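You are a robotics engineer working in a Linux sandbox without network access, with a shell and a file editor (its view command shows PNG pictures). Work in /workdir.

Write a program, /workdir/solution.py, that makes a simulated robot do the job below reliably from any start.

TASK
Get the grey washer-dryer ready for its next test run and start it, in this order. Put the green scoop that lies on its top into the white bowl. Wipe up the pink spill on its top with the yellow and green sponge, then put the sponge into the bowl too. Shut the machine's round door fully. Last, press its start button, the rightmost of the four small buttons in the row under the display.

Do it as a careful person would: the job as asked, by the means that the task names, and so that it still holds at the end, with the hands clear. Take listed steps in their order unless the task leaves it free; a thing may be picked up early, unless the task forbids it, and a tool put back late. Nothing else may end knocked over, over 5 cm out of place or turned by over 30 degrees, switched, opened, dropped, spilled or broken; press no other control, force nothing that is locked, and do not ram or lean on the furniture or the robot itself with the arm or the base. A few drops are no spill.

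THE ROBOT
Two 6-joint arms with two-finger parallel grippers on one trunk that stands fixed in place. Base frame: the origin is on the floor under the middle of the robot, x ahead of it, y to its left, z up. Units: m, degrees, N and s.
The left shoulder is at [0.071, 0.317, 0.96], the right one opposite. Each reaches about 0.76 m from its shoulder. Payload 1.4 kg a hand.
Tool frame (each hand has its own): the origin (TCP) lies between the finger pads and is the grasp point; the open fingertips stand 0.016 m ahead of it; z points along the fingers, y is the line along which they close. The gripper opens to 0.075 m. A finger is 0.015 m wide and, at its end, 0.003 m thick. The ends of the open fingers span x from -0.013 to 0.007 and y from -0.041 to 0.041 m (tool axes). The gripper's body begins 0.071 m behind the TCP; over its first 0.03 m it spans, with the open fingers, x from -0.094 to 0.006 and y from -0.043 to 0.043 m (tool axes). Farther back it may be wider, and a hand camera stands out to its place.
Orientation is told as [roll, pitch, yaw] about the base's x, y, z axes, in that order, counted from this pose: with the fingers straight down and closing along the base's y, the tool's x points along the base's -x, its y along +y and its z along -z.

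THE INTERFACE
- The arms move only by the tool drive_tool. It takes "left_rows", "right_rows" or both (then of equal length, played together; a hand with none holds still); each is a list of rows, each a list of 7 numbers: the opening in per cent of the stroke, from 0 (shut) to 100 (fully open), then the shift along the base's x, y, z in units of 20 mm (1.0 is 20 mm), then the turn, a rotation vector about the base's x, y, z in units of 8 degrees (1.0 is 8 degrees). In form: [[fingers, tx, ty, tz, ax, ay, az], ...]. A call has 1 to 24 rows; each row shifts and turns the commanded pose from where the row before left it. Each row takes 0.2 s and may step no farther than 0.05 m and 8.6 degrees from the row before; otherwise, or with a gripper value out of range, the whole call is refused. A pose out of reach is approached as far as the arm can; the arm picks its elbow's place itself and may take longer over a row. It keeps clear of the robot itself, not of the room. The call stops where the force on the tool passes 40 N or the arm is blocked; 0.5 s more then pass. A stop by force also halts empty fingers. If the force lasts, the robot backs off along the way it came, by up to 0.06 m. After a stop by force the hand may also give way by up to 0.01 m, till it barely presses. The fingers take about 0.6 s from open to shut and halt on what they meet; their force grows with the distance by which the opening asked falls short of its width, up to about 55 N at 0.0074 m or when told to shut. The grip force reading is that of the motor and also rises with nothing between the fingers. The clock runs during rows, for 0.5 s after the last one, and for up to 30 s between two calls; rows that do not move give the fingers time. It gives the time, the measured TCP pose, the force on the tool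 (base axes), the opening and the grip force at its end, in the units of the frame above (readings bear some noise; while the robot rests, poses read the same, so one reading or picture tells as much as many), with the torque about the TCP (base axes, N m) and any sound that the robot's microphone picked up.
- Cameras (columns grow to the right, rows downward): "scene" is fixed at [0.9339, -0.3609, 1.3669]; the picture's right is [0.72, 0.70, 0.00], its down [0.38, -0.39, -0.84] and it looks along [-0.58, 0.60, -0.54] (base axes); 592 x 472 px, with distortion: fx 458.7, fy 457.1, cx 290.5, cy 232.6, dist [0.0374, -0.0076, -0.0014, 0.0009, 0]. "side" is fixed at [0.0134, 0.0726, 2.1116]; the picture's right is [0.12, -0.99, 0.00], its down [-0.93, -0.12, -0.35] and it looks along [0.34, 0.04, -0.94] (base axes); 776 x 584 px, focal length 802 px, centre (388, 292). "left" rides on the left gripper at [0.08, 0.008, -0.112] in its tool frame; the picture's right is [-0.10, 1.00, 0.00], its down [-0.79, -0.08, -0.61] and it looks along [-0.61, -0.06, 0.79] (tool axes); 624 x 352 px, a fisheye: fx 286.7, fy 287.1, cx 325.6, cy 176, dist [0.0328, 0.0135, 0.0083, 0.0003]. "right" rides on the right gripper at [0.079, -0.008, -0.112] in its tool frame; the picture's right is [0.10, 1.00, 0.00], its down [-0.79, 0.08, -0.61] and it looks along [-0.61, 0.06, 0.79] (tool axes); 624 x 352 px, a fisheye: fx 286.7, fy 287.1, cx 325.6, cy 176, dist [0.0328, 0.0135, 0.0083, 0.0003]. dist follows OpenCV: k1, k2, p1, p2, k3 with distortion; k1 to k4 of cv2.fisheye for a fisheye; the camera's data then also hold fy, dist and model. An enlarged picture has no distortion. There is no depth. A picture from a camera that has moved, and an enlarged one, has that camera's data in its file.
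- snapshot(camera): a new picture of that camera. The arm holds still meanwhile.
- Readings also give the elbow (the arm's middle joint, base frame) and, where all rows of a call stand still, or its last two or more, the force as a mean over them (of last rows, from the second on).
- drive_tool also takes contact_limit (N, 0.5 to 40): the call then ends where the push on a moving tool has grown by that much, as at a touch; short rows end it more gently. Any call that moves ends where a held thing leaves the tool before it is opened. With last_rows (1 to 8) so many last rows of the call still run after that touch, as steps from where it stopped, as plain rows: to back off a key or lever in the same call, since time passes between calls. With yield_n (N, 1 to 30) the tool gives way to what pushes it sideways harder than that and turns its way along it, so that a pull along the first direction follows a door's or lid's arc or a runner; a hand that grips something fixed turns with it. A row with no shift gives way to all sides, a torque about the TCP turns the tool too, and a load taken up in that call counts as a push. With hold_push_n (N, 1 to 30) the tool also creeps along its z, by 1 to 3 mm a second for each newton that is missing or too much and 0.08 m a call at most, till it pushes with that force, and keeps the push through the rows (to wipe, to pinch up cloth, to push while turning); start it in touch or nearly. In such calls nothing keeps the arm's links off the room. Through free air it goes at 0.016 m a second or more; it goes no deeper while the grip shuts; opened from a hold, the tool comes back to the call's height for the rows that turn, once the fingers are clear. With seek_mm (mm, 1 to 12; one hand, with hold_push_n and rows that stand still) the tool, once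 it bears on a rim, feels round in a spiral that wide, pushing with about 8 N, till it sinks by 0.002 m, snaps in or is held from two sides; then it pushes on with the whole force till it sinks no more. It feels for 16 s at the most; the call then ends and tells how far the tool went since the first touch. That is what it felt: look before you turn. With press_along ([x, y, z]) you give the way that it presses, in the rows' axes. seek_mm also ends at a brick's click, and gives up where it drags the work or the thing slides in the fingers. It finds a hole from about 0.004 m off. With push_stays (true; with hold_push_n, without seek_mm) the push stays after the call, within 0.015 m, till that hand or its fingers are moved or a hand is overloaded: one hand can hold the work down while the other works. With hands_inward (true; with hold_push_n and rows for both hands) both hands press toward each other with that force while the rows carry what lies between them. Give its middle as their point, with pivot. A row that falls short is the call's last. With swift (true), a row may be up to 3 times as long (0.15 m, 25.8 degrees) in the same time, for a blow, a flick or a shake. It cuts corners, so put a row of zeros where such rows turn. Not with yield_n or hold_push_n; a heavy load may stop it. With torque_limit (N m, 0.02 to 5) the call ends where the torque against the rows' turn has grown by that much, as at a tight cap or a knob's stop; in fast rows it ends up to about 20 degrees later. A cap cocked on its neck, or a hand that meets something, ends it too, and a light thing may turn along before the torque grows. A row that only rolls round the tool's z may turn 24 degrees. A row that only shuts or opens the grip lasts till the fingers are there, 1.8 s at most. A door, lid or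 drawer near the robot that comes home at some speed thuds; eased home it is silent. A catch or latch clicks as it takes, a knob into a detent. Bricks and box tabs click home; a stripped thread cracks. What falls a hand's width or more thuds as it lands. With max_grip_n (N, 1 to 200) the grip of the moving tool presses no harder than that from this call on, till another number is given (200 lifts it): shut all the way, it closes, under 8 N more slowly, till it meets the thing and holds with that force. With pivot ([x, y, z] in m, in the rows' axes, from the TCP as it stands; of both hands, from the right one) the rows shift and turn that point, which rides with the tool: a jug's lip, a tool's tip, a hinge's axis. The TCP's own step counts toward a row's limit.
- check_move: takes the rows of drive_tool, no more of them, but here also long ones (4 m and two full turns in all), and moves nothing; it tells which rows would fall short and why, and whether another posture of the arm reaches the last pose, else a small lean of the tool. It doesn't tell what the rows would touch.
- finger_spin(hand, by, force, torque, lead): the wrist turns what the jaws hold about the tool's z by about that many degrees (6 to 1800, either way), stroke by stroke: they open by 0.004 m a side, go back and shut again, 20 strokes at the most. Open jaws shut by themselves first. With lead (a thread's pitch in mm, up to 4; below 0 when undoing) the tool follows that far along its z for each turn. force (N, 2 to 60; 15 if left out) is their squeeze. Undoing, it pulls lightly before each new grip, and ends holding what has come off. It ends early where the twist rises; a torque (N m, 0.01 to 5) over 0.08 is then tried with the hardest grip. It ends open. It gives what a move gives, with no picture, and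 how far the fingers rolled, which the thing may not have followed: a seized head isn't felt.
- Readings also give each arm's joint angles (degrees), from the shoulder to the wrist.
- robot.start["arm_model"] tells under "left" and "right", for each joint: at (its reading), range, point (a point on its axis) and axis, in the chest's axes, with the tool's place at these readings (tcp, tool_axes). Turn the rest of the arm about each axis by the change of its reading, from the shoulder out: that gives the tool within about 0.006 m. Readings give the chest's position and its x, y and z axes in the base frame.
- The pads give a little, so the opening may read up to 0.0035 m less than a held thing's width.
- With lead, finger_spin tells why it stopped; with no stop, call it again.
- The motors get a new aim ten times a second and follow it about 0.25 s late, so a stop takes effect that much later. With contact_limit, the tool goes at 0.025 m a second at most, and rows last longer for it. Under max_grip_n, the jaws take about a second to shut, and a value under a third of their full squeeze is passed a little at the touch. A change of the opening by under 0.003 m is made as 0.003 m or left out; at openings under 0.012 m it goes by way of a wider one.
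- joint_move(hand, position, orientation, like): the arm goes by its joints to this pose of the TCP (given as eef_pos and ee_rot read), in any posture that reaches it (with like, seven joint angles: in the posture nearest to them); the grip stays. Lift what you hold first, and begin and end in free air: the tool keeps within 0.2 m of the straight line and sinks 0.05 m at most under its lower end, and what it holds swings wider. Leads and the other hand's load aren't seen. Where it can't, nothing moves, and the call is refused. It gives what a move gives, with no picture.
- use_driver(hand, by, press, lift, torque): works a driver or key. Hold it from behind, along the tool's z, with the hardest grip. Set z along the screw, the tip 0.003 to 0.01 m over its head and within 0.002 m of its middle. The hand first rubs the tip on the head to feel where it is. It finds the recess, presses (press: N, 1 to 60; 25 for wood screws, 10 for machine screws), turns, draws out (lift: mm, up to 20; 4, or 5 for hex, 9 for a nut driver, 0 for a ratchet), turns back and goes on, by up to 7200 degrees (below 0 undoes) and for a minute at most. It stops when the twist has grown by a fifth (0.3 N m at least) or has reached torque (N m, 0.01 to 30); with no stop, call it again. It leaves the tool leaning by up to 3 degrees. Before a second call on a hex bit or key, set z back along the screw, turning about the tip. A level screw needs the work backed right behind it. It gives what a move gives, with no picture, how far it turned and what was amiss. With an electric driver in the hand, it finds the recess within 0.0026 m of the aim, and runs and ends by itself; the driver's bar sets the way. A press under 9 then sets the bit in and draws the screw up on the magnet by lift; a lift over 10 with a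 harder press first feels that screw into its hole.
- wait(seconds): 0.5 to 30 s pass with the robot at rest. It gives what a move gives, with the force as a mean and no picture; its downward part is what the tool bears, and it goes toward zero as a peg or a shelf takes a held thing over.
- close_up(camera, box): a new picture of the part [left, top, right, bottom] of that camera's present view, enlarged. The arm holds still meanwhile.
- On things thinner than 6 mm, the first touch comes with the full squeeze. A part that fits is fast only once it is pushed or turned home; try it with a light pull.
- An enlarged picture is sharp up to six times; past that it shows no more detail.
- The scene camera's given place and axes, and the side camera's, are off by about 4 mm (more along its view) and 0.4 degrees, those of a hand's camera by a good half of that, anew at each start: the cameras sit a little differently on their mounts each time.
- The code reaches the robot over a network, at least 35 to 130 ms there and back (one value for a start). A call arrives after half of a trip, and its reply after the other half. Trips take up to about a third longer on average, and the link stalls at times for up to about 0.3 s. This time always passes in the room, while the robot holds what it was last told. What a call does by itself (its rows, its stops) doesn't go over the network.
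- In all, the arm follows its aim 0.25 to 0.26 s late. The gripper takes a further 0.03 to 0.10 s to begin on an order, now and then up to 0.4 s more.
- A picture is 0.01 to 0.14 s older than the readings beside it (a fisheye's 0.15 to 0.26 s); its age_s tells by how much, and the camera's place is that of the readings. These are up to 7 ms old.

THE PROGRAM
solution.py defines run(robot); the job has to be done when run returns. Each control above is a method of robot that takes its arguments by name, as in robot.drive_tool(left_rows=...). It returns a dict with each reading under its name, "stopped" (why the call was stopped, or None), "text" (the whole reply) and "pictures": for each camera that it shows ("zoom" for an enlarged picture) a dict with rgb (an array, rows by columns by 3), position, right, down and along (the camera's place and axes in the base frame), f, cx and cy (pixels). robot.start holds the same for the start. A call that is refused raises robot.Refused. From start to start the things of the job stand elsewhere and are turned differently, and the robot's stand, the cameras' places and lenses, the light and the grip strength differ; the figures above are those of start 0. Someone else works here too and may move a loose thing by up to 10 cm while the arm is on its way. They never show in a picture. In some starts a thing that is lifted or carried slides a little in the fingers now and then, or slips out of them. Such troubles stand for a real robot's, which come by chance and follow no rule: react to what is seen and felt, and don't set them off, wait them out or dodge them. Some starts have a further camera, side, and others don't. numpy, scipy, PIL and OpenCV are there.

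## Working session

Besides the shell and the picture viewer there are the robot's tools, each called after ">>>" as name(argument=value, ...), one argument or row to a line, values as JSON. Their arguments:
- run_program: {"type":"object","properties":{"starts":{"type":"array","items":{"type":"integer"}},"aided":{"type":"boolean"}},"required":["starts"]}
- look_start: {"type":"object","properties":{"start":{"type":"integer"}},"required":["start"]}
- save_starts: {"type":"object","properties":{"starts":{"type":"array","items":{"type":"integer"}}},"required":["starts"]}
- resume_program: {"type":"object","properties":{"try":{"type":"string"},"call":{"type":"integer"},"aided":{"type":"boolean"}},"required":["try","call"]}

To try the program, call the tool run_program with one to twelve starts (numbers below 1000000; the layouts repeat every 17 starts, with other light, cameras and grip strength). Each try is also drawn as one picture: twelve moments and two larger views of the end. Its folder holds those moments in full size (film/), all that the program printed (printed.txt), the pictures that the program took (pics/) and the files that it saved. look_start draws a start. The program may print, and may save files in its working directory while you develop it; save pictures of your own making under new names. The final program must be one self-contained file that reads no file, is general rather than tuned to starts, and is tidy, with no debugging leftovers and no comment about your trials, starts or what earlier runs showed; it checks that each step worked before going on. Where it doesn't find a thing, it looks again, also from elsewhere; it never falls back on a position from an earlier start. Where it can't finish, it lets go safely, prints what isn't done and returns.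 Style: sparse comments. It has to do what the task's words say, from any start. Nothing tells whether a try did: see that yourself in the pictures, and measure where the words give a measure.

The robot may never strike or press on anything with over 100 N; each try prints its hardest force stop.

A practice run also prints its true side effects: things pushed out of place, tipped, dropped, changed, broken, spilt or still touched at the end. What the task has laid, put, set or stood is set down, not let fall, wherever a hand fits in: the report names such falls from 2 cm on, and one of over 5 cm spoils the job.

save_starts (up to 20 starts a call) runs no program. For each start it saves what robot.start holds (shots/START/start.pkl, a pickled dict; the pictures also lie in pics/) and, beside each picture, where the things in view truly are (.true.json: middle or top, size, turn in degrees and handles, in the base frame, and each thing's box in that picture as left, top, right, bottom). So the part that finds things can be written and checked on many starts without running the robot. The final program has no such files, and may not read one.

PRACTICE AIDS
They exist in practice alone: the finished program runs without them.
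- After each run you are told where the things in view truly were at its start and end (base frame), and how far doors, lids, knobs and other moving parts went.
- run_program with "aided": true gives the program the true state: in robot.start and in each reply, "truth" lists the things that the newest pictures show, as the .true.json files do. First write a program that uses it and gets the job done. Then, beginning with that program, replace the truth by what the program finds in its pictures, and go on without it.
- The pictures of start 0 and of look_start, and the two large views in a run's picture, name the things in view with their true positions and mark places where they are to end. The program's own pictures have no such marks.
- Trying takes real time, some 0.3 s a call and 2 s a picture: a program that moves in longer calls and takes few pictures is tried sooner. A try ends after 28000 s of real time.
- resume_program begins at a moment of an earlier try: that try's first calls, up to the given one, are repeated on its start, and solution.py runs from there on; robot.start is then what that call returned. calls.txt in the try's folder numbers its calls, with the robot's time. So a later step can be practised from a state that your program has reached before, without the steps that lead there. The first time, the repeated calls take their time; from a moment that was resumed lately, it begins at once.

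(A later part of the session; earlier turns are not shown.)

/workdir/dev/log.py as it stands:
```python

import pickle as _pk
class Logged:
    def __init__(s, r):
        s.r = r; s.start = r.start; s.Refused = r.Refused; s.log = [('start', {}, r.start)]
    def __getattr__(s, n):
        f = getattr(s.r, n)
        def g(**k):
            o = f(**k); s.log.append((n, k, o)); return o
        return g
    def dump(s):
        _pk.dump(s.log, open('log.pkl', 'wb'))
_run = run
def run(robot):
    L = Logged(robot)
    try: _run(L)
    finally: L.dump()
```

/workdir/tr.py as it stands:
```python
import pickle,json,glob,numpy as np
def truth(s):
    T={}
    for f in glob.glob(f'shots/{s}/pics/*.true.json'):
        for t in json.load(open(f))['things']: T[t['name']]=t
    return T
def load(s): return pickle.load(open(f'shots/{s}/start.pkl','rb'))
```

```bash
cd /workdir; cat > mont.py <<'E'
import sys,cv2,numpy as np
def mont(ims,cols=2,out='pics/m.png',scale=1):
    ims=[cv2.imread(i) if isinstance(i,str) else np.ascontiguousarray(i[...,::-1]) for i in ims]
    h=max(i.shape[0] for i in ims);w=max(i.shape[1] for i in ims)
    rows=-(-len(ims)//cols);M=np.zeros((rows*h,cols*w,3),np.uint8)
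    for k,i in enumerate(ims): M[k//cols*h:k//cols*h+i.shape[0],k%cols*w:k%cols*w+i.shape[1]]=i
    if scale!=1: M=cv2.resize(M,None,fx=scale,fy=scale,interpolation=cv2.INTER_AREA if scale<1 else cv2.INTER_CUBIC)
    cv2.imwrite('/workdir/'+out,M)
if __name__=='__main__': mont(sys.argv[3:],int(sys.argv[1]),scale=float(sys.argv[2]))
E
python3 mont.py 2 1 runs/003_start0/pics/{007_left,011_right,014_right,016_right,017_scene,019_zoom}.png
```

```text
(no output)
```

View /workdir/pics/m.png

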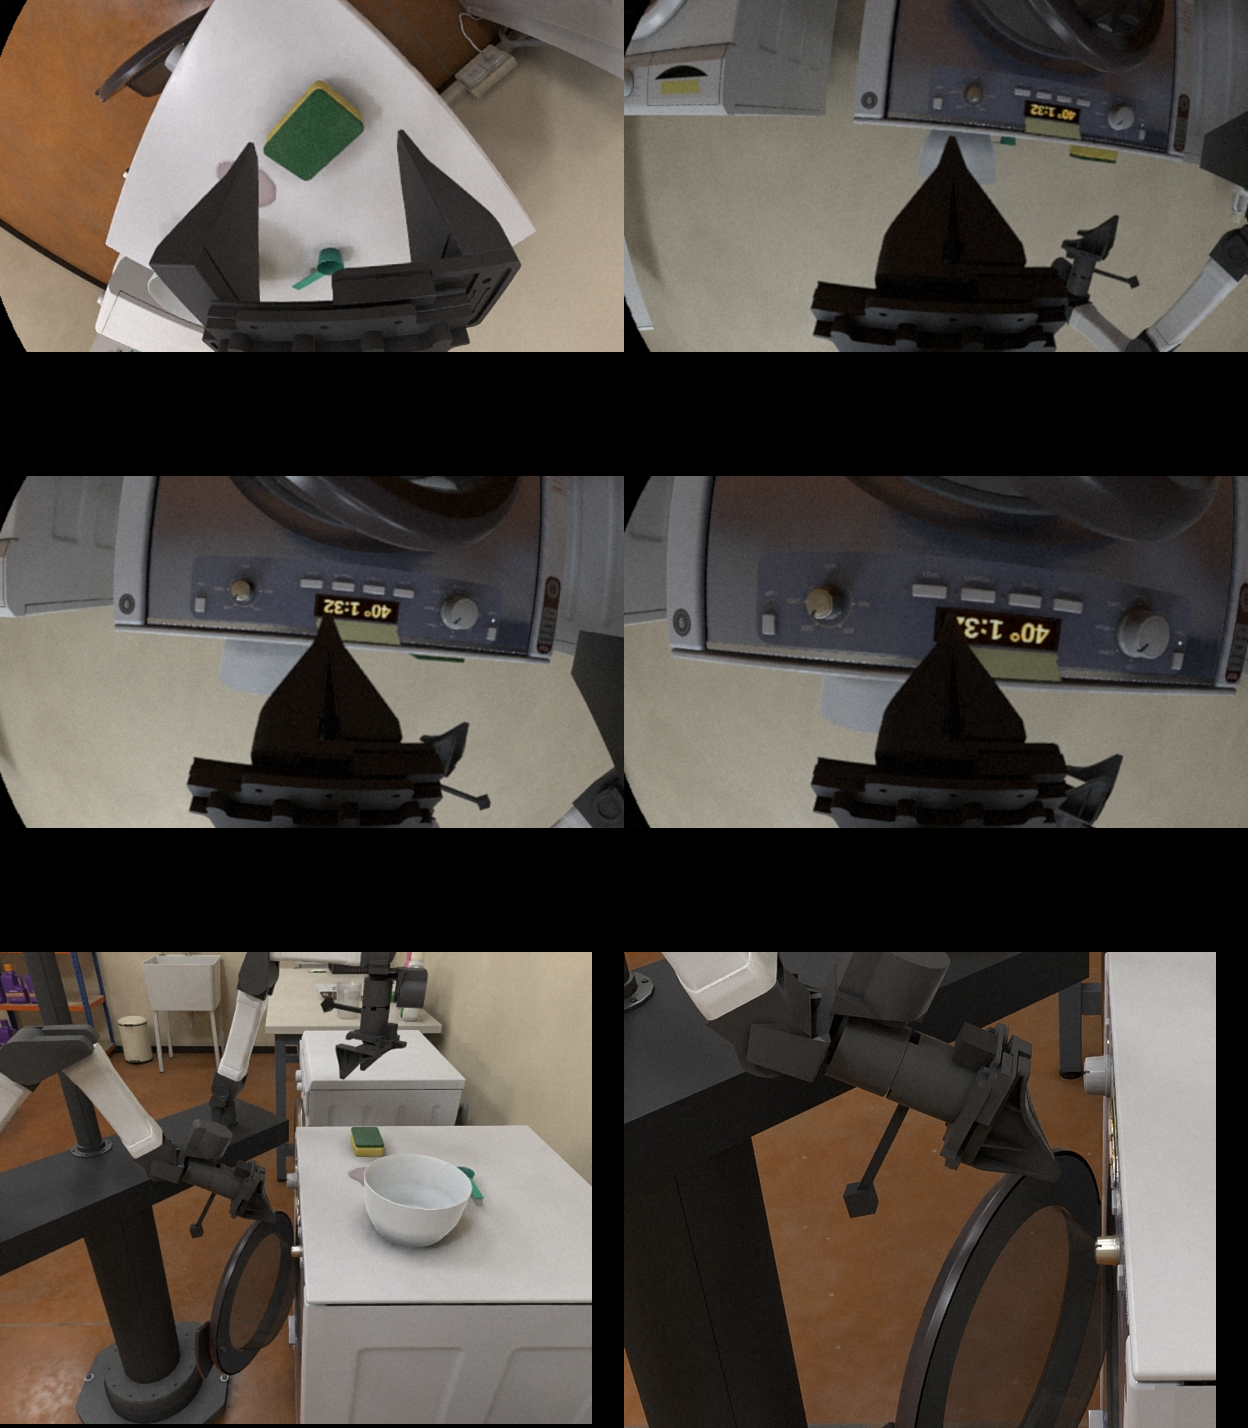

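View /workdir/runs/003_start0/pics/018_side.png

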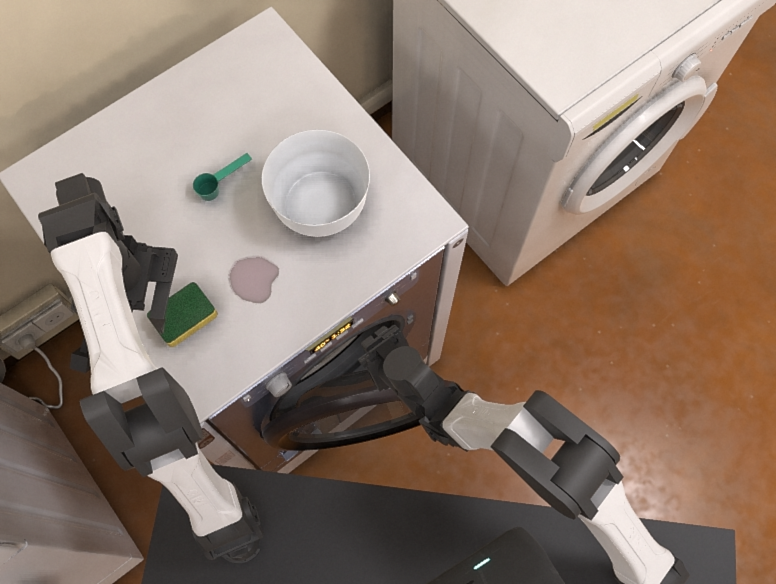

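```bash
cd /workdir; mkdir -p src; cat > dev/cam0.py <<'E'
import numpy as np, cv2
from scipy.spatial.transform import Rotation as Rot
class View:
    def __init__(s,p):
        s.rgb=p['rgb']; s.pos=np.array(p['position'],float)
        U,_,Vt=np.linalg.svd(np.array([p['right'],p['down'],p['along']],float).T); s.R=U@Vt
        s.f=np.array([p['f'],p.get('fy',p['f'])]); s.c=np.array([p['cx'],p['cy']])-0.5
        s.dist=p.get('dist'); s.fish=p.get('model')=='fisheye'
    def project(s,P):
        q=(np.asarray(P,float)-s.pos)@s.R
        if s.fish:
            r=np.hypot(q[...,0],q[...,1])+1e-12; t=np.arctan2(r,q[...,2]); k=s.dist; t2=t*t
            xy=q[...,:2]*(t*(1+t2*(k[0]+t2*(k[1]+t2*(k[2]+t2*k[3]))))/r)[...,None]
        else:
            xy=q[...,:2]/np.maximum(q[...,2:],1e-3)
            if s.dist is not None:
                k1,k2,p1,p2,k3=s.dist; x,y=xy[...,0],xy[...,1]; r2=np.minimum(x*x+y*y,1.5); g=1+r2*(k1+r2*(k2+r2*k3))
                xy=np.stack([x*g+2*p1*x*y+p2*(r2+2*x*x),y*g+p1*(r2+2*y*y)+2*p2*x*y],-1)
        return xy*s.f+s.c
    def sample(s,P):
        uv=s.project(P).astype(np.float32)
        return cv2.remap(s.rgb,uv[...,0],uv[...,1],cv2.INTER_LINEAR)
U=np.array([1,-1,0])/2**.5; N=np.array([1,1,0])/2**.5; Z=np.array([0,0,1.])
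E
cat > dev/a1.py <<'E'
import sys; sys.path[:0]=['/workdir','/workdir/dev']
from tr import *; from cam0 import *; import os; from mont import mont
S=[s for s in sorted(map(int,os.listdir('shots'))) if os.path.exists(f'shots/{s}/start.pkl')]
us=np.arange(-0.2,0.55,0.001); ns=np.arange(0.7,-0.25,-0.001)
acc={'side':[], 'scene':[]}
for s in S:
    d=load(s);T=truth(s); o=np.array(T['grey washer-dryer door']['pivot']); o[2]=0.852
    P=o+us[None,:,None]*U+ns[:,None,None]*N
    for c in acc: acc[c].append(View(d['pictures'][c]).sample(P))
out=[]
for c in acc:
    A=np.array(acc[c]).astype(float); A[A.sum(-1)==0]=np.nan
    M=np.nan_to_num(np.nanmedian(A,0)); out.append(M.astype(np.uint8)); g=M.mean(-1)
    pu=np.gradient(g[(ns>0.1)&(ns<0.5)].mean(0)); pn=np.gradient(g[:,(us>0.0)&(us<0.3)].mean(1))
    print(c,us[pu.argmax()],us[pu.argmin()],ns[pn.argmax()],ns[pn.argmin()])
mont(out,2,scale=0.8)
E
python3 dev/a1.py 2>/dev/null
```

```text
side -0.09499999999999992 0.4990000000000006 0.6069999999999999 0.008999999999999342
scene -0.09399999999999992 0.5010000000000006 0.6059999999999999 0.010999999999999344
```

View /workdir/pics/m.png

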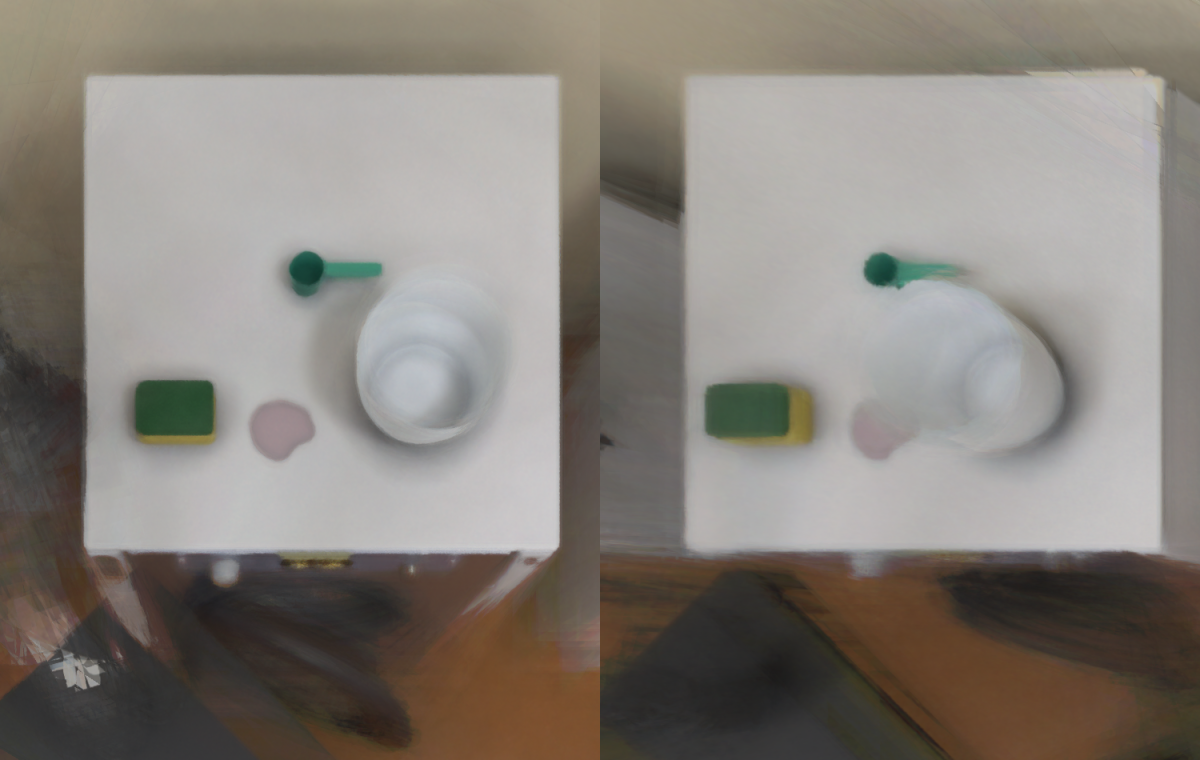

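```bash
cd /workdir; cat > src/00_head.py <<'E'
"""Clear and wipe the washer-dryer's top, shut its door and press its start button."""
import cv2
import numpy as np
from scipy import ndimage
from scipy.optimize import least_squares
from scipy.spatial.transform import Rotation

UP = np.array([0.0, 0.0, 1.0])
STROKE = 0.075
TOP_Z = 0.852
TOP_SIZE = 0.596


class Failed(Exception):
    pass


def unit(v):
    return v / np.linalg.norm(v, axis=-1, keepdims=True)


def wrap(degrees, period=360):
    return (degrees + period / 2) % period - period / 2


def euler(order, *degrees):
    angles = np.stack(np.broadcast_arrays(*degrees), -1)
    flat = Rotation.from_euler(order, angles.reshape(-1, len(order)), degrees=True).as_matrix()
    return flat.reshape(angles.shape[:-1] + (3, 3))


def pose(position=(0, 0, 0), axes=np.eye(3)):
    position = np.asarray(position, float)
    T = np.zeros(np.broadcast_shapes(position.shape[:-1], axes.shape[:-2]) + (4, 4))
    T[..., :3, :3], T[..., :3, 3], T[..., 3, 3] = axes, position, 1
    return T


def inv(T):
    return np.linalg.inv(T)


def apply(T, points):
    points = np.asarray(points, float)
    shift = T[..., :3, 3] if T.ndim == 2 or points.ndim == 1 else T[..., None, :3, 3]
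    return points @ np.swapaxes(T[..., :3, :3], -1, -2) + shift


def shifted(T, by):
    return pose(by) @ T


def nudged(T, twist):
    """T shifted by twist[:3] and turned about its own origin by the rotation vector twist[3:]."""
    return pose(T[:3, 3] + twist[:3], Rotation.from_rotvec(twist[3:]).as_matrix() @ T[:3, :3])


def twist_between(A, B):
    return np.r_[B[:3, 3] - A[:3, 3], Rotation.from_matrix(B[:3, :3] @ A[:3, :3].T).as_rotvec()]


def tool_axes(yaw, lean, roll=0):
    """Fingers down, their tips then swung by lean toward the heading yaw and by roll sideways."""
    return euler("ZXY", yaw, roll, 180 - np.asarray(lean, float))
E
cat > src/10_kin.py <<'E'


class Chain:
    """Closed-form kinematics of a yaw, three pitches, a sideways wrist joint and a roll."""

    def __init__(self, model, chest):
        point = apply(chest, model["point"])
        axis = unit(np.array(model["axis"])[5:] @ chest[:3, :3].T)
        tool = chest @ pose(model["tcp"], np.array(model["tool_axes"]).T)
        wrist = point[6] + axis[1] * ((point[5] - point[6]) @ axis[1])
        self.base = np.r_[point[0, :2], point[1, 2]]
        links = np.diff([self.base, point[1], point[3], point[4], wrist], axis=0)
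        self.lengths = np.linalg.norm(links, axis=1)
        self.wrist = apply(inv(tool), wrist)
        bend = np.degrees(np.arccos(unit(links[1]) @ unit(links[2])))
        limits = np.array(model["range"])[[0, 1, 3, 4, 5, 6]]
        limits[0] = np.sort(limits[0] * np.sign(model["axis"][0][2]))
        limits[2] += bend - model["at"][3]
        limits[2, 0] = max(limits[2, 0], 14)
        limits[4] -= limits[4].mean()
        self.limits = limits

    def joints(self, T):
        R = T[..., :3, :3]
        w = T[..., :3, 3] + R @ self.wrist - self.base
        yaw = np.degrees(np.arctan2(w[..., 1], w[..., 0]))
        M = euler("z", -yaw) @ R
        pitch = np.arctan2(M[..., 0, 2], M[..., 2, 2]) % (2 * np.pi)
        side = -np.arcsin(np.clip(M[..., 1, 2], -1, 1))
        roll = np.arctan2(M[..., 1, 0], M[..., 1, 1])
        offset, upper, fore, hand = self.lengths
        r = np.hypot(w[..., 0], w[..., 1]) - offset - hand * np.sin(pitch)
        h = w[..., 2] - hand * np.cos(pitch)
        bend = np.arccos(np.clip((r * r + h * h - upper ** 2 - fore ** 2) / (2 * upper * fore), -1, 1))
        lift = np.arctan2(r, h) - np.arctan2(fore * np.sin(bend), upper + fore * np.cos(bend))
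        return np.stack([yaw, *np.degrees([lift, bend, pitch - lift - bend, side, roll])], -1)

    def skeleton(self, q):
        """Shoulder, elbow, wrist pitch joint and wrist centre."""
        tilt = np.radians(np.concatenate([90 + 0 * q[..., :1], np.cumsum(q[..., 1:4], -1)], -1))
        r, h = np.cumsum(self.lengths * np.sin(tilt), -1), np.cumsum(self.lengths * np.cos(tilt), -1)
        yaw = np.radians(q[..., :1])
        return self.base + np.stack([r * np.cos(yaw), r * np.sin(yaw), h], -1)

    def tool(self, q):
        R = euler("ZYX", q[..., 0], q[..., 1:4].sum(-1), q[..., 4]) @ euler("z", q[..., 5])
        return pose(self.skeleton(q)[..., 3, :] - R @ self.wrist, R)

    def slack(self, T):
        """Degrees left to the nearest joint limit; negative where T is out of reach."""
        q = self.joints(T)
        return np.minimum(q - self.limits[:, 0], self.limits[:, 1] - q).min(-1)
E
cat > dev/lib.py <<'E'
import sys,glob,os,pickle; sys.path[:0]=['/workdir']
from tr import *; from mont import mont
for _f in sorted(glob.glob('/workdir/src/*.py')): exec(compile(open(_f).read(),_f,'exec'))
np.set_printoptions(precision=4,suppress=True,linewidth=200)
SHOTS=[s for s in sorted(map(int,os.listdir('/workdir/shots'))) if os.path.exists(f'/workdir/shots/{s}/start.pkl')]
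def runlog(n): return pickle.load(open(glob.glob(f'/workdir/runs/{int(n):03d}_*/log.pkl')[0],'rb'))
E
cat > dev/a2.py <<'E'
from lib import *
L=runlog(3); st=L[0][2]
chest=pose(st['chest position'],np.array(st['chest axes']).T)
C={h:Chain(st['arm_model'][h],chest) for h in('left','right')}
print(C['left'].lengths,C['left'].wrist,C['left'].limits.tolist())
for n,k,r in L[::5]:
  if 'left_eef_pos' in r:
    for h in C:
        T=pose(r[h+'_eef_pos'],euler('xyz',*r[h+'_ee_rot'])@np.diag([-1,1,-1])); q=C[h].joints(T)
        print(h,q.round(1),r[h+'_joint angles'],np.abs(C[h].tool(q)-T).max().round(5))
c=C['left']
for name,p in [('scoop far',[0.69,0.471,0.872]),('cup far',[0.662,0.499,0.868]),('scoop near',[0.585,0.506,0.872]),('bowl far',[0.662,0.301,0.88]),('bowl near',[0.556,0.337,0.88]),('sponge',[0.322,0.528,0.875]),('sponge far',[0.429,0.492,0.875])]:
    print(name)
    for yaw in (-90,-60,-45,-30,-15,0,45,90,110,120,135):
        le,ro=np.meshgrid(np.arange(-40,70,2),np.arange(-50,51,2)); R=tool_axes(yaw,le,ro); ok=c.slack(pose(p,R))>5
        tilt=np.degrees(np.arccos(-R[...,2,2])); tilt[~ok]=999; i=np.unravel_index(tilt.argmin(),tilt.shape)
        z=le[ok&(ro==0)]
        print('  ',yaw,(int(le[i]),int(ro[i])) if ok.any() else None,(int(z.min()),int(z.max())) if len(z) else None,end=';')
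    print()
E
python3 dev/a2.py
```

```text
[0.02   0.264  0.2523 0.074 ] [-0.044  -0.     -0.1663] [[-173.0, 148.0], [-88.0, 118.0], [14.0, 161.2315121906126], [-88.0, 88.0], [-88.0, 88.0], [-118.0, 118.0]]
left [56.2 24.5 82.3 73.1 -0.2 56. ] [-56.2, 24.5, 0.0, 96.0, 59.4, 90.2, -56.0] 0.0
right [ 0.2 26.8 79.7 74.2 -0.4 -0.4] [0.2, 26.9, 0.0, 93.3, 60.6, 89.6, -0.3] 0.0
left [ 30.1  18.6  59.2 101.3   0.2  30.3] [-30.1, 18.7, 0.0, 72.8, 87.6, 89.8, -30.3] 0.0
right [ 0.2 23.6 70.6 86.6 -0.2 -0.1] [0.2, 23.7, 0.0, 84.2, 73.0, 89.8, -0.2] 0.0
scoop far
   -90 (-4, 32) None;   -60 (16, 34) None;   -45 (20, 34) None;   -30 (30, 30) (60, 68);   -15 (34, 28) (50, 68);   0 (42, 14) (46, 68);   45 (34, -28) (50, 68);   90 (16, -34) None;   110 (0, -34) None;   120 (-6, -32) None;   135 (-14, -28) None;
cup far
   -90 (-8, 26) None;   -60 (12, 30) None;   -45 (20, 28) None;   -30 (26, 26) (56, 68);   -15 (30, 24) (46, 68);   0 (38, 10) (42, 68);   45 (34, -20) (44, 68);   90 (14, -30) None;   110 (0, -30) None;   120 (-2, -28) None;   135 (-10, -24) None;
scoop near
   -90 (-6, 10) None;   -60 (0, 16) None;   -45 (8, 16) (50, 68);   -30 (10, 18) (34, 68);   -15 (20, 10) (28, 68);   0 (22, 8) (26, 68);   45 (20, -12) (26, 68);   90 (8, -16) (56, 68);   110 (2, -14) None;   120 (0, -14) None;   135 (-6, -10) (-40, -34);
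bowl far
   -90 (0, 24) None;   -60 (18, 22) (60, 68);   -45 (22, 22) (44, 68);   -30 (28, 16) (38, 68);   -15 (32, 8) (34, 68);   0 (34, 0) (34, 68);   45 (22, -22) (44, 68);   90 (0, -24) None;   110 (-2, -20) None;   120 (-18, -12) None;   135 None None;
bowl near
   -90 (0, 6) None;   -60 (2, 8) (20, 68);   -45 (8, 6) (16, 68);   -30 (10, 4) (14, 68);   -15 (10, 6) (12, 68);   0 (12, 0) (12, 68);   45 (8, -6) (14, 68);   90 (0, -6) None;   110 (0, -4) (-40, -18);   120 (0, -4) (-40, -8);   135 (-30, -48) None;
sponge
   -90 (-16, -26) None;   -60 (0, 0) (-40, 32);   -45 (0, 0) (-40, 54);   -30 (0, 0) (-24, 68);   -15 (0, 0) (-14, 68);   0 (0, 0) (-10, 68);   45 (0, 0) (-6, 68);   90 (0, 0) (-12, 68);   110 (0, 0) (-22, 68);   120 (0, 0) (-32, 62);   135 (0, 0) (-40, 42);
sponge far
   -90 (0, 0) (-40, 2);   -60 (0, 0) (-28, 42);   -45 (0, 0) (-8, 68);   -30 (0, 0) (-2, 68);   -15 (0, 0) (0, 68);   0 (0, 0) (0, 68);   45 (0, -2) (2, 68);   90 (0, 0) (-4, 68);   110 (0, 0) (-18, 56);   120 (0, 0) (-40, 30);   135 (0, 0) (-40, 14);
```

```bash
cd /workdir; python3 - <<'E'
s=open('src/10_kin.py').read()
s=s.replace('''        bend = np.degrees(np.arccos(unit(links[1]) @ unit(links[2])))
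''','''        crook = model["at"][3] - np.degrees(np.arccos(unit(links[1]) @ unit(links[2])))
''').replace('''        limits[2] += bend - model["at"][3]
        limits[2, 0] = max(limits[2, 0], 14)
''','''        limits[2] = np.maximum(limits[2] - crook, 14)
        limits[3] += crook
''')
open('src/10_kin.py','w').write(s)
E
cat > dev/ex2.py <<'E'

class Arm0:
    def __init__(s,robot,h):
        s.robot=robot;s.h=h;st=robot.start
        s.c=Chain(st['arm_model'][h],pose(st['chest position'],np.array(st['chest axes']).T)); s.note(st); s.cmd=s.T.copy(); s.g=100
    def note(s,r):
        h=s.h; s.T=pose(r[h+'_eef_pos'],euler('xyz',*r[h+'_ee_rot'])@np.diag([-1,1,-1])); s.F=np.array(r[h+'_contact_force'])
    def go(s,T,g=None,**k):
        if g is not None: s.g=g
        q0,q1=s.c.joints(s.cmd),s.c.joints(T); tw=twist_between(s.cmd,T)
        n=int(max(np.linalg.norm(tw[:3])/0.025,np.degrees(np.linalg.norm(tw[3:]))/6,np.abs(q1-q0).max()/6))+1
        P=[s.cmd]+list(s.c.tool(q0+(q1-q0)*np.linspace(0,1,n+1)[1:,None]))
        rows=[[s.g,*(twist_between(a,b)/np.r_[[0.02]*3,[np.radians(8)]*3])] for a,b in zip(P,P[1:])]
        for i in range(0,n,24): r=s.robot.drive_tool(**{s.h+'_rows':rows[i:i+24]},**k)
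        s.note(r); s.cmd=P[-1]; e=twist_between(s.cmd,s.T)
        print(s.h,T[:3,3].round(3),'slack %.0f'%s.c.slack(T),'err',(e[:3]*1000).round(1),np.degrees(e[3:]).round(1),s.F,r['stopped'])
        return r
E
cat > dev/ex2b.py <<'E'
def zoom(robot,cam,P,rad):
    p=robot.start['pictures'][cam]; d=np.array(P)-p['position']; z=d@p['along']
    u,v=p['cx']+p['f']*(d@p['right'])/z,p['cy']+p['f']*(d@p['down'])/z; r=p['f']*rad/z
    return robot.close_up(camera=cam,box=[int(u-r*1.25),int(v-r),int(u+r*1.25),int(v+r)])
def run(robot):
    L,R=Arm0(robot,'left'),Arm0(robot,'right')
    zoom(robot,'scene',[0.626,0.266,0.9],0.1)
    zoom(robot,'side',[0.651,0.439,0.866],0.07)
    zoom(robot,'scene',[0.393,0.457,0.868],0.07)
    cam=robot.start['pictures']['scene']['position']
    p=np.array([0.42,0.42,1.0]); L.go(pose([0.25,0.58,0.98],tool_axes(0,0)))
    for yaw,le,ro,g in[(33,0,-21,100),(123,-21,0,100),(123,-21,0,0)]:
        L.go(pose(p,tool_axes(yaw,le,ro)),g); L.go(L.cmd); zoom(robot,'scene',apply(L.T,[0,0,-0.08]),0.12)
    L.go(pose([0.45,0.45,1.05],tool_axes(0,20)),100); robot.snapshot(camera='left')
    for d in [(0,0,-.05),(0,0,0.003),(0,0,0.003),(0,0,0.003),(0,0,0.003),(0,0,-.003),(0,0,-.003),(0,0,-.003),(0.003,0,0),(0.003,0,0),(0.003,0,0),(-0.003,0,0),(-0.003,0,0),(0,0.003,0),(0,0.003,0),(0,0.003,0),(0,-0.003,0),(0,-0.003,0),(0,-0.003,0)]:
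        L.go(shifted(L.cmd,d))
    for p,a in[([0.45,0.42,1.15],(10,25)),([0.35,0.42,1.15],(30,25)),([0.55,0.45,1.05],(0,30)),([0.6,0.47,0.95],(-20,45)),([0.6,0.47,0.92],(-20,45)),([0.6,0.4,1.05],(0,35)),([0.6,0.27,1.02],(0,30)),([0.45,0.38,1.02],(45,20)),([0.39,0.46,0.98],(-45,10)),([0.39,0.46,0.92],(-45,10))]:
        L.go(pose(p,tool_axes(*a))); robot.snapshot(camera='left')
E
cat src/00* src/10* dev/ex2.py dev/ex2b.py dev/log.py > solution.py
```

```text
(no output)
```

>>> run_program(
  starts=[0],
)

```text
start 0: the program ran to its end; ended at 52 s after 54 calls; force stops 0; side effects: sponge is still touched; sponge was laid on the spill, not wiped over it; picture: runs/004_start0/film.png
truly, at the start (base frame, m): powder scoop middle [0.651, 0.439, 0.866], turned -45.0 degrees; weighing bowl middle [0.626, 0.266, 0.902], turned -45.0 degrees; sponge middle [0.393, 0.457, 0.868]; grey washer-dryer door middle [0.338, 0.157, 0.552], turned to 25.0 degrees (shut 0.0, open 135.0); grey washer-dryer start button middle [0.44, 0.178, 0.784], slid to -0.0 (shut 0.0, open 0.002); grey washer-dryer power button middle [0.28, 0.338, 0.817], slid to -0.0 (shut 0.0, open 0.002); grey washer-dryer program dial middle [0.312, 0.292, 0.797], turned to 45.0 degrees (shut 0.0, open 315.0); grey washer-dryer delay button middle [0.367, 0.25, 0.784], slid to -0.0 (shut 0.0, open 0.002); grey washer-dryer drum light button middle [0.527, 0.091, 0.814], slid to -0.0 (shut 0.0, open 0.002); grey washer-dryer rinse plus button middle [0.392, 0.226, 0.784], slid to -0.0 (shut 0.0, open 0.002); masking tape strip middle [0.401, 0.219, 0.831], turned -45.0 degrees; grey washer-dryer spin dial middle [0.486, 0.121, 0.796], turned to 30.0 degrees (shut -90.0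, open 90.0); slim washer temperature dial middle [-0.149, 0.81, 0.762], turned to 30.0 degrees (shut -90.0, open 90.0)
truly, at the end (base frame, m): powder scoop middle [0.651, 0.439, 0.866], turned -45.0 degrees; weighing bowl middle [0.645, 0.233, 0.902], turned -32.0 degrees; sponge middle [0.389, 0.459, 0.875]; grey washer-dryer door middle [0.338, 0.157, 0.552], turned to 25.0 degrees (shut 0.0, open 135.0); grey washer-dryer start button middle [0.44, 0.178, 0.784], slid to -0.0 (shut 0.0, open 0.002); grey washer-dryer power button middle [0.28, 0.338, 0.817], slid to -0.0 (shut 0.0, open 0.002); grey washer-dryer program dial middle [0.312, 0.292, 0.797], turned to 45.0 degrees (shut 0.0, open 315.0); grey washer-dryer delay button middle [0.367, 0.25, 0.784], slid to -0.0 (shut 0.0, open 0.002); masking tape strip middle [0.401, 0.219, 0.831], turned -45.0 degrees; grey washer-dryer rinse plus button middle [0.392, 0.226, 0.784], slid to -0.0 (shut 0.0, open 0.002); grey washer-dryer prewash button middle [0.416, 0.202, 0.784], slid to -0.0 (shut 0.0, open 0.002); grey washer-dryer drum light button middle [0.527, 0.091, 0.814], slid to -0.0 (shut 0.0, open 0.002); grey washer-dryer spin dial middle [0.486, 0.121, 0.796], turned to 30.0 degrees (shut -90.0, open 90.0); grey washer-dryer drum middle [0.647, 0.456, 0.557], turned to 0.0 degrees (shut 0.0, open 360.0)
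truly, parts that move: grey washer-dryer door turns from 0 (shut) to 135 (open) degrees: 25 at the start, 25 to 25 on the way, 25 at the end; grey washer-dryer start button slides from 0 (shut) to 2 (open) mm: -0 at the start, -0 to -0 on the way, -0 at the end; grey washer-dryer power button slides from 0 (shut) to 2 (open) mm: -0 at the start, -0 to -0 on the way, -0 at the end; grey washer-dryer program dial turns from 0 (shut) to 315 (open) degrees: 45 at the start, 45 to 45 on the way, 45 at the end; grey washer-dryer delay button slides from 0 (shut) to 2 (open) mm: -0 at the start, -0 to -0 on the way, -0 at the end; grey washer-dryer drum light button slides from 0 (shut) to 2 (open) mm: -0 at the start, -0 to -0 on the way, -0 at the end; grey washer-dryer rinse plus button slides from 0 (shut) to 2 (open) mm: -0 at the start, -0 to -0 on the way, -0 at the end; grey washer-dryer spin dial turns from -90 (shut) to 90 (open) degrees: 30 at the start, 30 to 30 on the way, 30 at the end
t [0.45  0.45  1.006] slack 19 err [-0.7 -0.2 -6.3] [-0.5  0.4  0.1] [-1.4  0.8 -2.9] None
left [0.45  0.45  1.009] slack 19 err [-0.3 -0.2 -4.4] [-0.4  0.1  0.1] [-0.3 -0.4 -3.6] None
left [0.45  0.45  1.012] slack 18 err [-0.1 -0.1 -2.2] [-0.3 -0.1  0.1] [-2.1 -0.4 -2.3] None
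left [0.45  0.45  1.009] slack 19 err [-0.2  0.   0.4] [-0.3 -0.1  0.1] [7.4 3.2 4.5] None
left [0.45  0.45  1.006] slack 19 err [-1.   0.  -1.8] [-0.5  0.3  0.1] [3.6 1.3 1.2] None
left [0.45  0.45  1.003] slack 20 err [-1.  -0.4 -3. ] [-0.5  0.4  0.1] [4.3 2.  1.8] None
left [0.453 0.45  1.003] slack 20 err [-3.8 -0.8 -3.1] [-0.5  0.5  0. ] [-3.2 -1.1 -1.9] None
left [0.456 0.45  1.003] slack 20 err [-1.9  0.7  2. ] [-0.1 -0.6 -0. ] [-9.4 -3.3 -4.5] None
left [0.459 0.45  1.003] slack 19 err [-1.6  1.1  0.7] [-0.  -0.6 -0.1] [-5.7 -1.1 -2.8] None
left [0.456 0.45  1.003] slack 20 err [1.  0.9 1. ] [-0.  -0.5 -0.2] [2.  1.  1.1] None
left [0.453 0.45  1.003] slack 20 err [ 1.6  0.2 -2.2] [-0.3  0.1 -0.1] [3.1 1.2 2.1] None
left [0.453 0.453 1.003] slack 20 err [ 1.  -1.2 -2.6] [-0.2  0.1 -0.1] [1.1 1.5 0.3] None
left [0.453 0.456 1.003] slack 19 err [ 0.3 -1.6 -2.5] [-0.1  0.1 -0. ] [-0.5  0.3 -0.7] None
left [0.453 0.459 1.003] slack 19 err [-0.1 -2.  -1.5] [ 0.  -0.1  0. ] [-4.3 -2.1 -2.6] None
left [0.453 0.456 1.003] slack 19 err [ 0.3 -0.3 -1.2] [-0.  -0.1 -0.1] [-0.2 -0.5 -1.1] None
left [0.453 0.453 1.003] slack 20 err [ 0.5  2.  -1.6] [-0.  -0.1 -0.2] [2.8 2.  0.9] None
left [0.453 0.45  1.003] slack 20 err [-0.3  1.7 -4.7] [-0.3  0.5 -0.3] [1.4 2.3 1.6] None
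left [0.45 0.42 1.15] slack -16 err [ 17.9  18.1 -44.4] [-0.1  1.7 -4.4] [-4.2  0.  -3.7] None
left [0.35 0.42 1.15] slack -5 err [ 18.7  16.1 -43.9] [-0.9  2.3 -4.6] [6.4 2.4 5.8] None
left [0.55 0.45 1.05] slack -14 err [ 14.4  20.1 -38.6] [ 0.8  1.3 -3.1] [-2.5 -1.   0.5] None
left [0.6  0.47 0.95] slack 29 err [-41.  -2.  57.] [ 4.1 15.8 17. ] [-0.9 -0.6  0.7] None
left [0.6  0.47 0.92] slack 36 err [-41.5  -3.   45.6] [ 3.7 17.4 16.7] [11.7  4.8  4.1] None
left [0.6  0.4  1.05] slack -14 err [-23.7  61.4 -48.8] [ 0.8  7.7 -1.8] [-5.1 -1.6 -0.8] None
left [0.6  0.27 1.02] slack -14 err [-23.1  61.4 -58.7] [ 0.4  9.  -1.7] [ 1.1 -0.4 -0.4] None
left [0.45 0.38 1.02] slack 15 err [-21.7  57.3 -56.7] [-5.9  7.  -2.3] [6.3 1.9 2.4] None
left [0.39 0.46 0.98] slack 11 err [-24.   58.6 -56.9] [ 6.   6.6 -1.7] [ 1.3 -0.7 -1.4] None
left [0.39 0.46 0.92] slack 25 err [-24.7  61.2 -42.5] [ 6.9  5.7 -1.4] [0.9 0.2 5.3] None
```

```bash
cd /workdir; head -12 runs/004_start0/printed.txt | cut -c1-150; python3 mont.py 3 1 runs/004_start0/pics/*zoom.png
```

```text
left [0.25 0.58 0.98] slack 9 err [-1.4  0.4 -6.5] [-0.5  0.5  0.1] [ 0.5  3.  -0.3] None
left [0.42 0.42 1.  ] slack 3 err [-2.6  2.2  1.7] [ 0.7 -0.3 -0.2] [-0.6  0.4  0. ] None
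left [0.42 0.42 1.  ] slack 3 err [-2.6  2.2  1.6] [ 0.7 -0.3 -0.2] [-3.7 -1.7 -1.8] None
left [0.42 0.42 1.  ] slack 10 err [ 0.4 -0.3 -4. ] [ 0.2  0.5 -0.5] [4.2 3.1 1.8] None
left [0.42 0.42 1.  ] slack 10 err [ 0.4 -0.3 -4. ] [ 0.1  0.5 -0.5] [4.4 3.2 1.4] None
left [0.42 0.42 1.  ] slack 10 err [ 0.3 -0.2 -3.9] [ 0.   0.5 -0.4] [3.7 2.5 0.5] None
left [0.42 0.42 1.  ] slack 10 err [ 0.3 -0.2 -3.9] [ 0.   0.5 -0.4] [4.1 2.5 1.3] None
left [0.45 0.45 1.05] slack 7 err [-2.   0.  -0.9] [-0.3 -0.2  0.2] [-6.7 -2.4 -6. ] None
left [0.45 0.45 1.  ] slack 21 err [-0.8  0.4 -4. ] [-0.6  0.5  0.2] [6.8 2.9 2.7] None
left [0.45  0.45  1.003] slack 20 err [-1.  -0.1 -7.2] [-0.6  0.6  0.1] [-0.6  1.5 -1.2] None
left [0.45  0.45  1.006] slack 19 err [-0.7 -0.2 -6.3] [-0.5  0.4  0.1] [-1.4  0.8 -2.9] None
left [0.45  0.45  1.009] slack 19 err [-0.3 -0.2 -4.4] [-0.4  0.1  0.1] [-0.3 -0.4 -3.6] None
```

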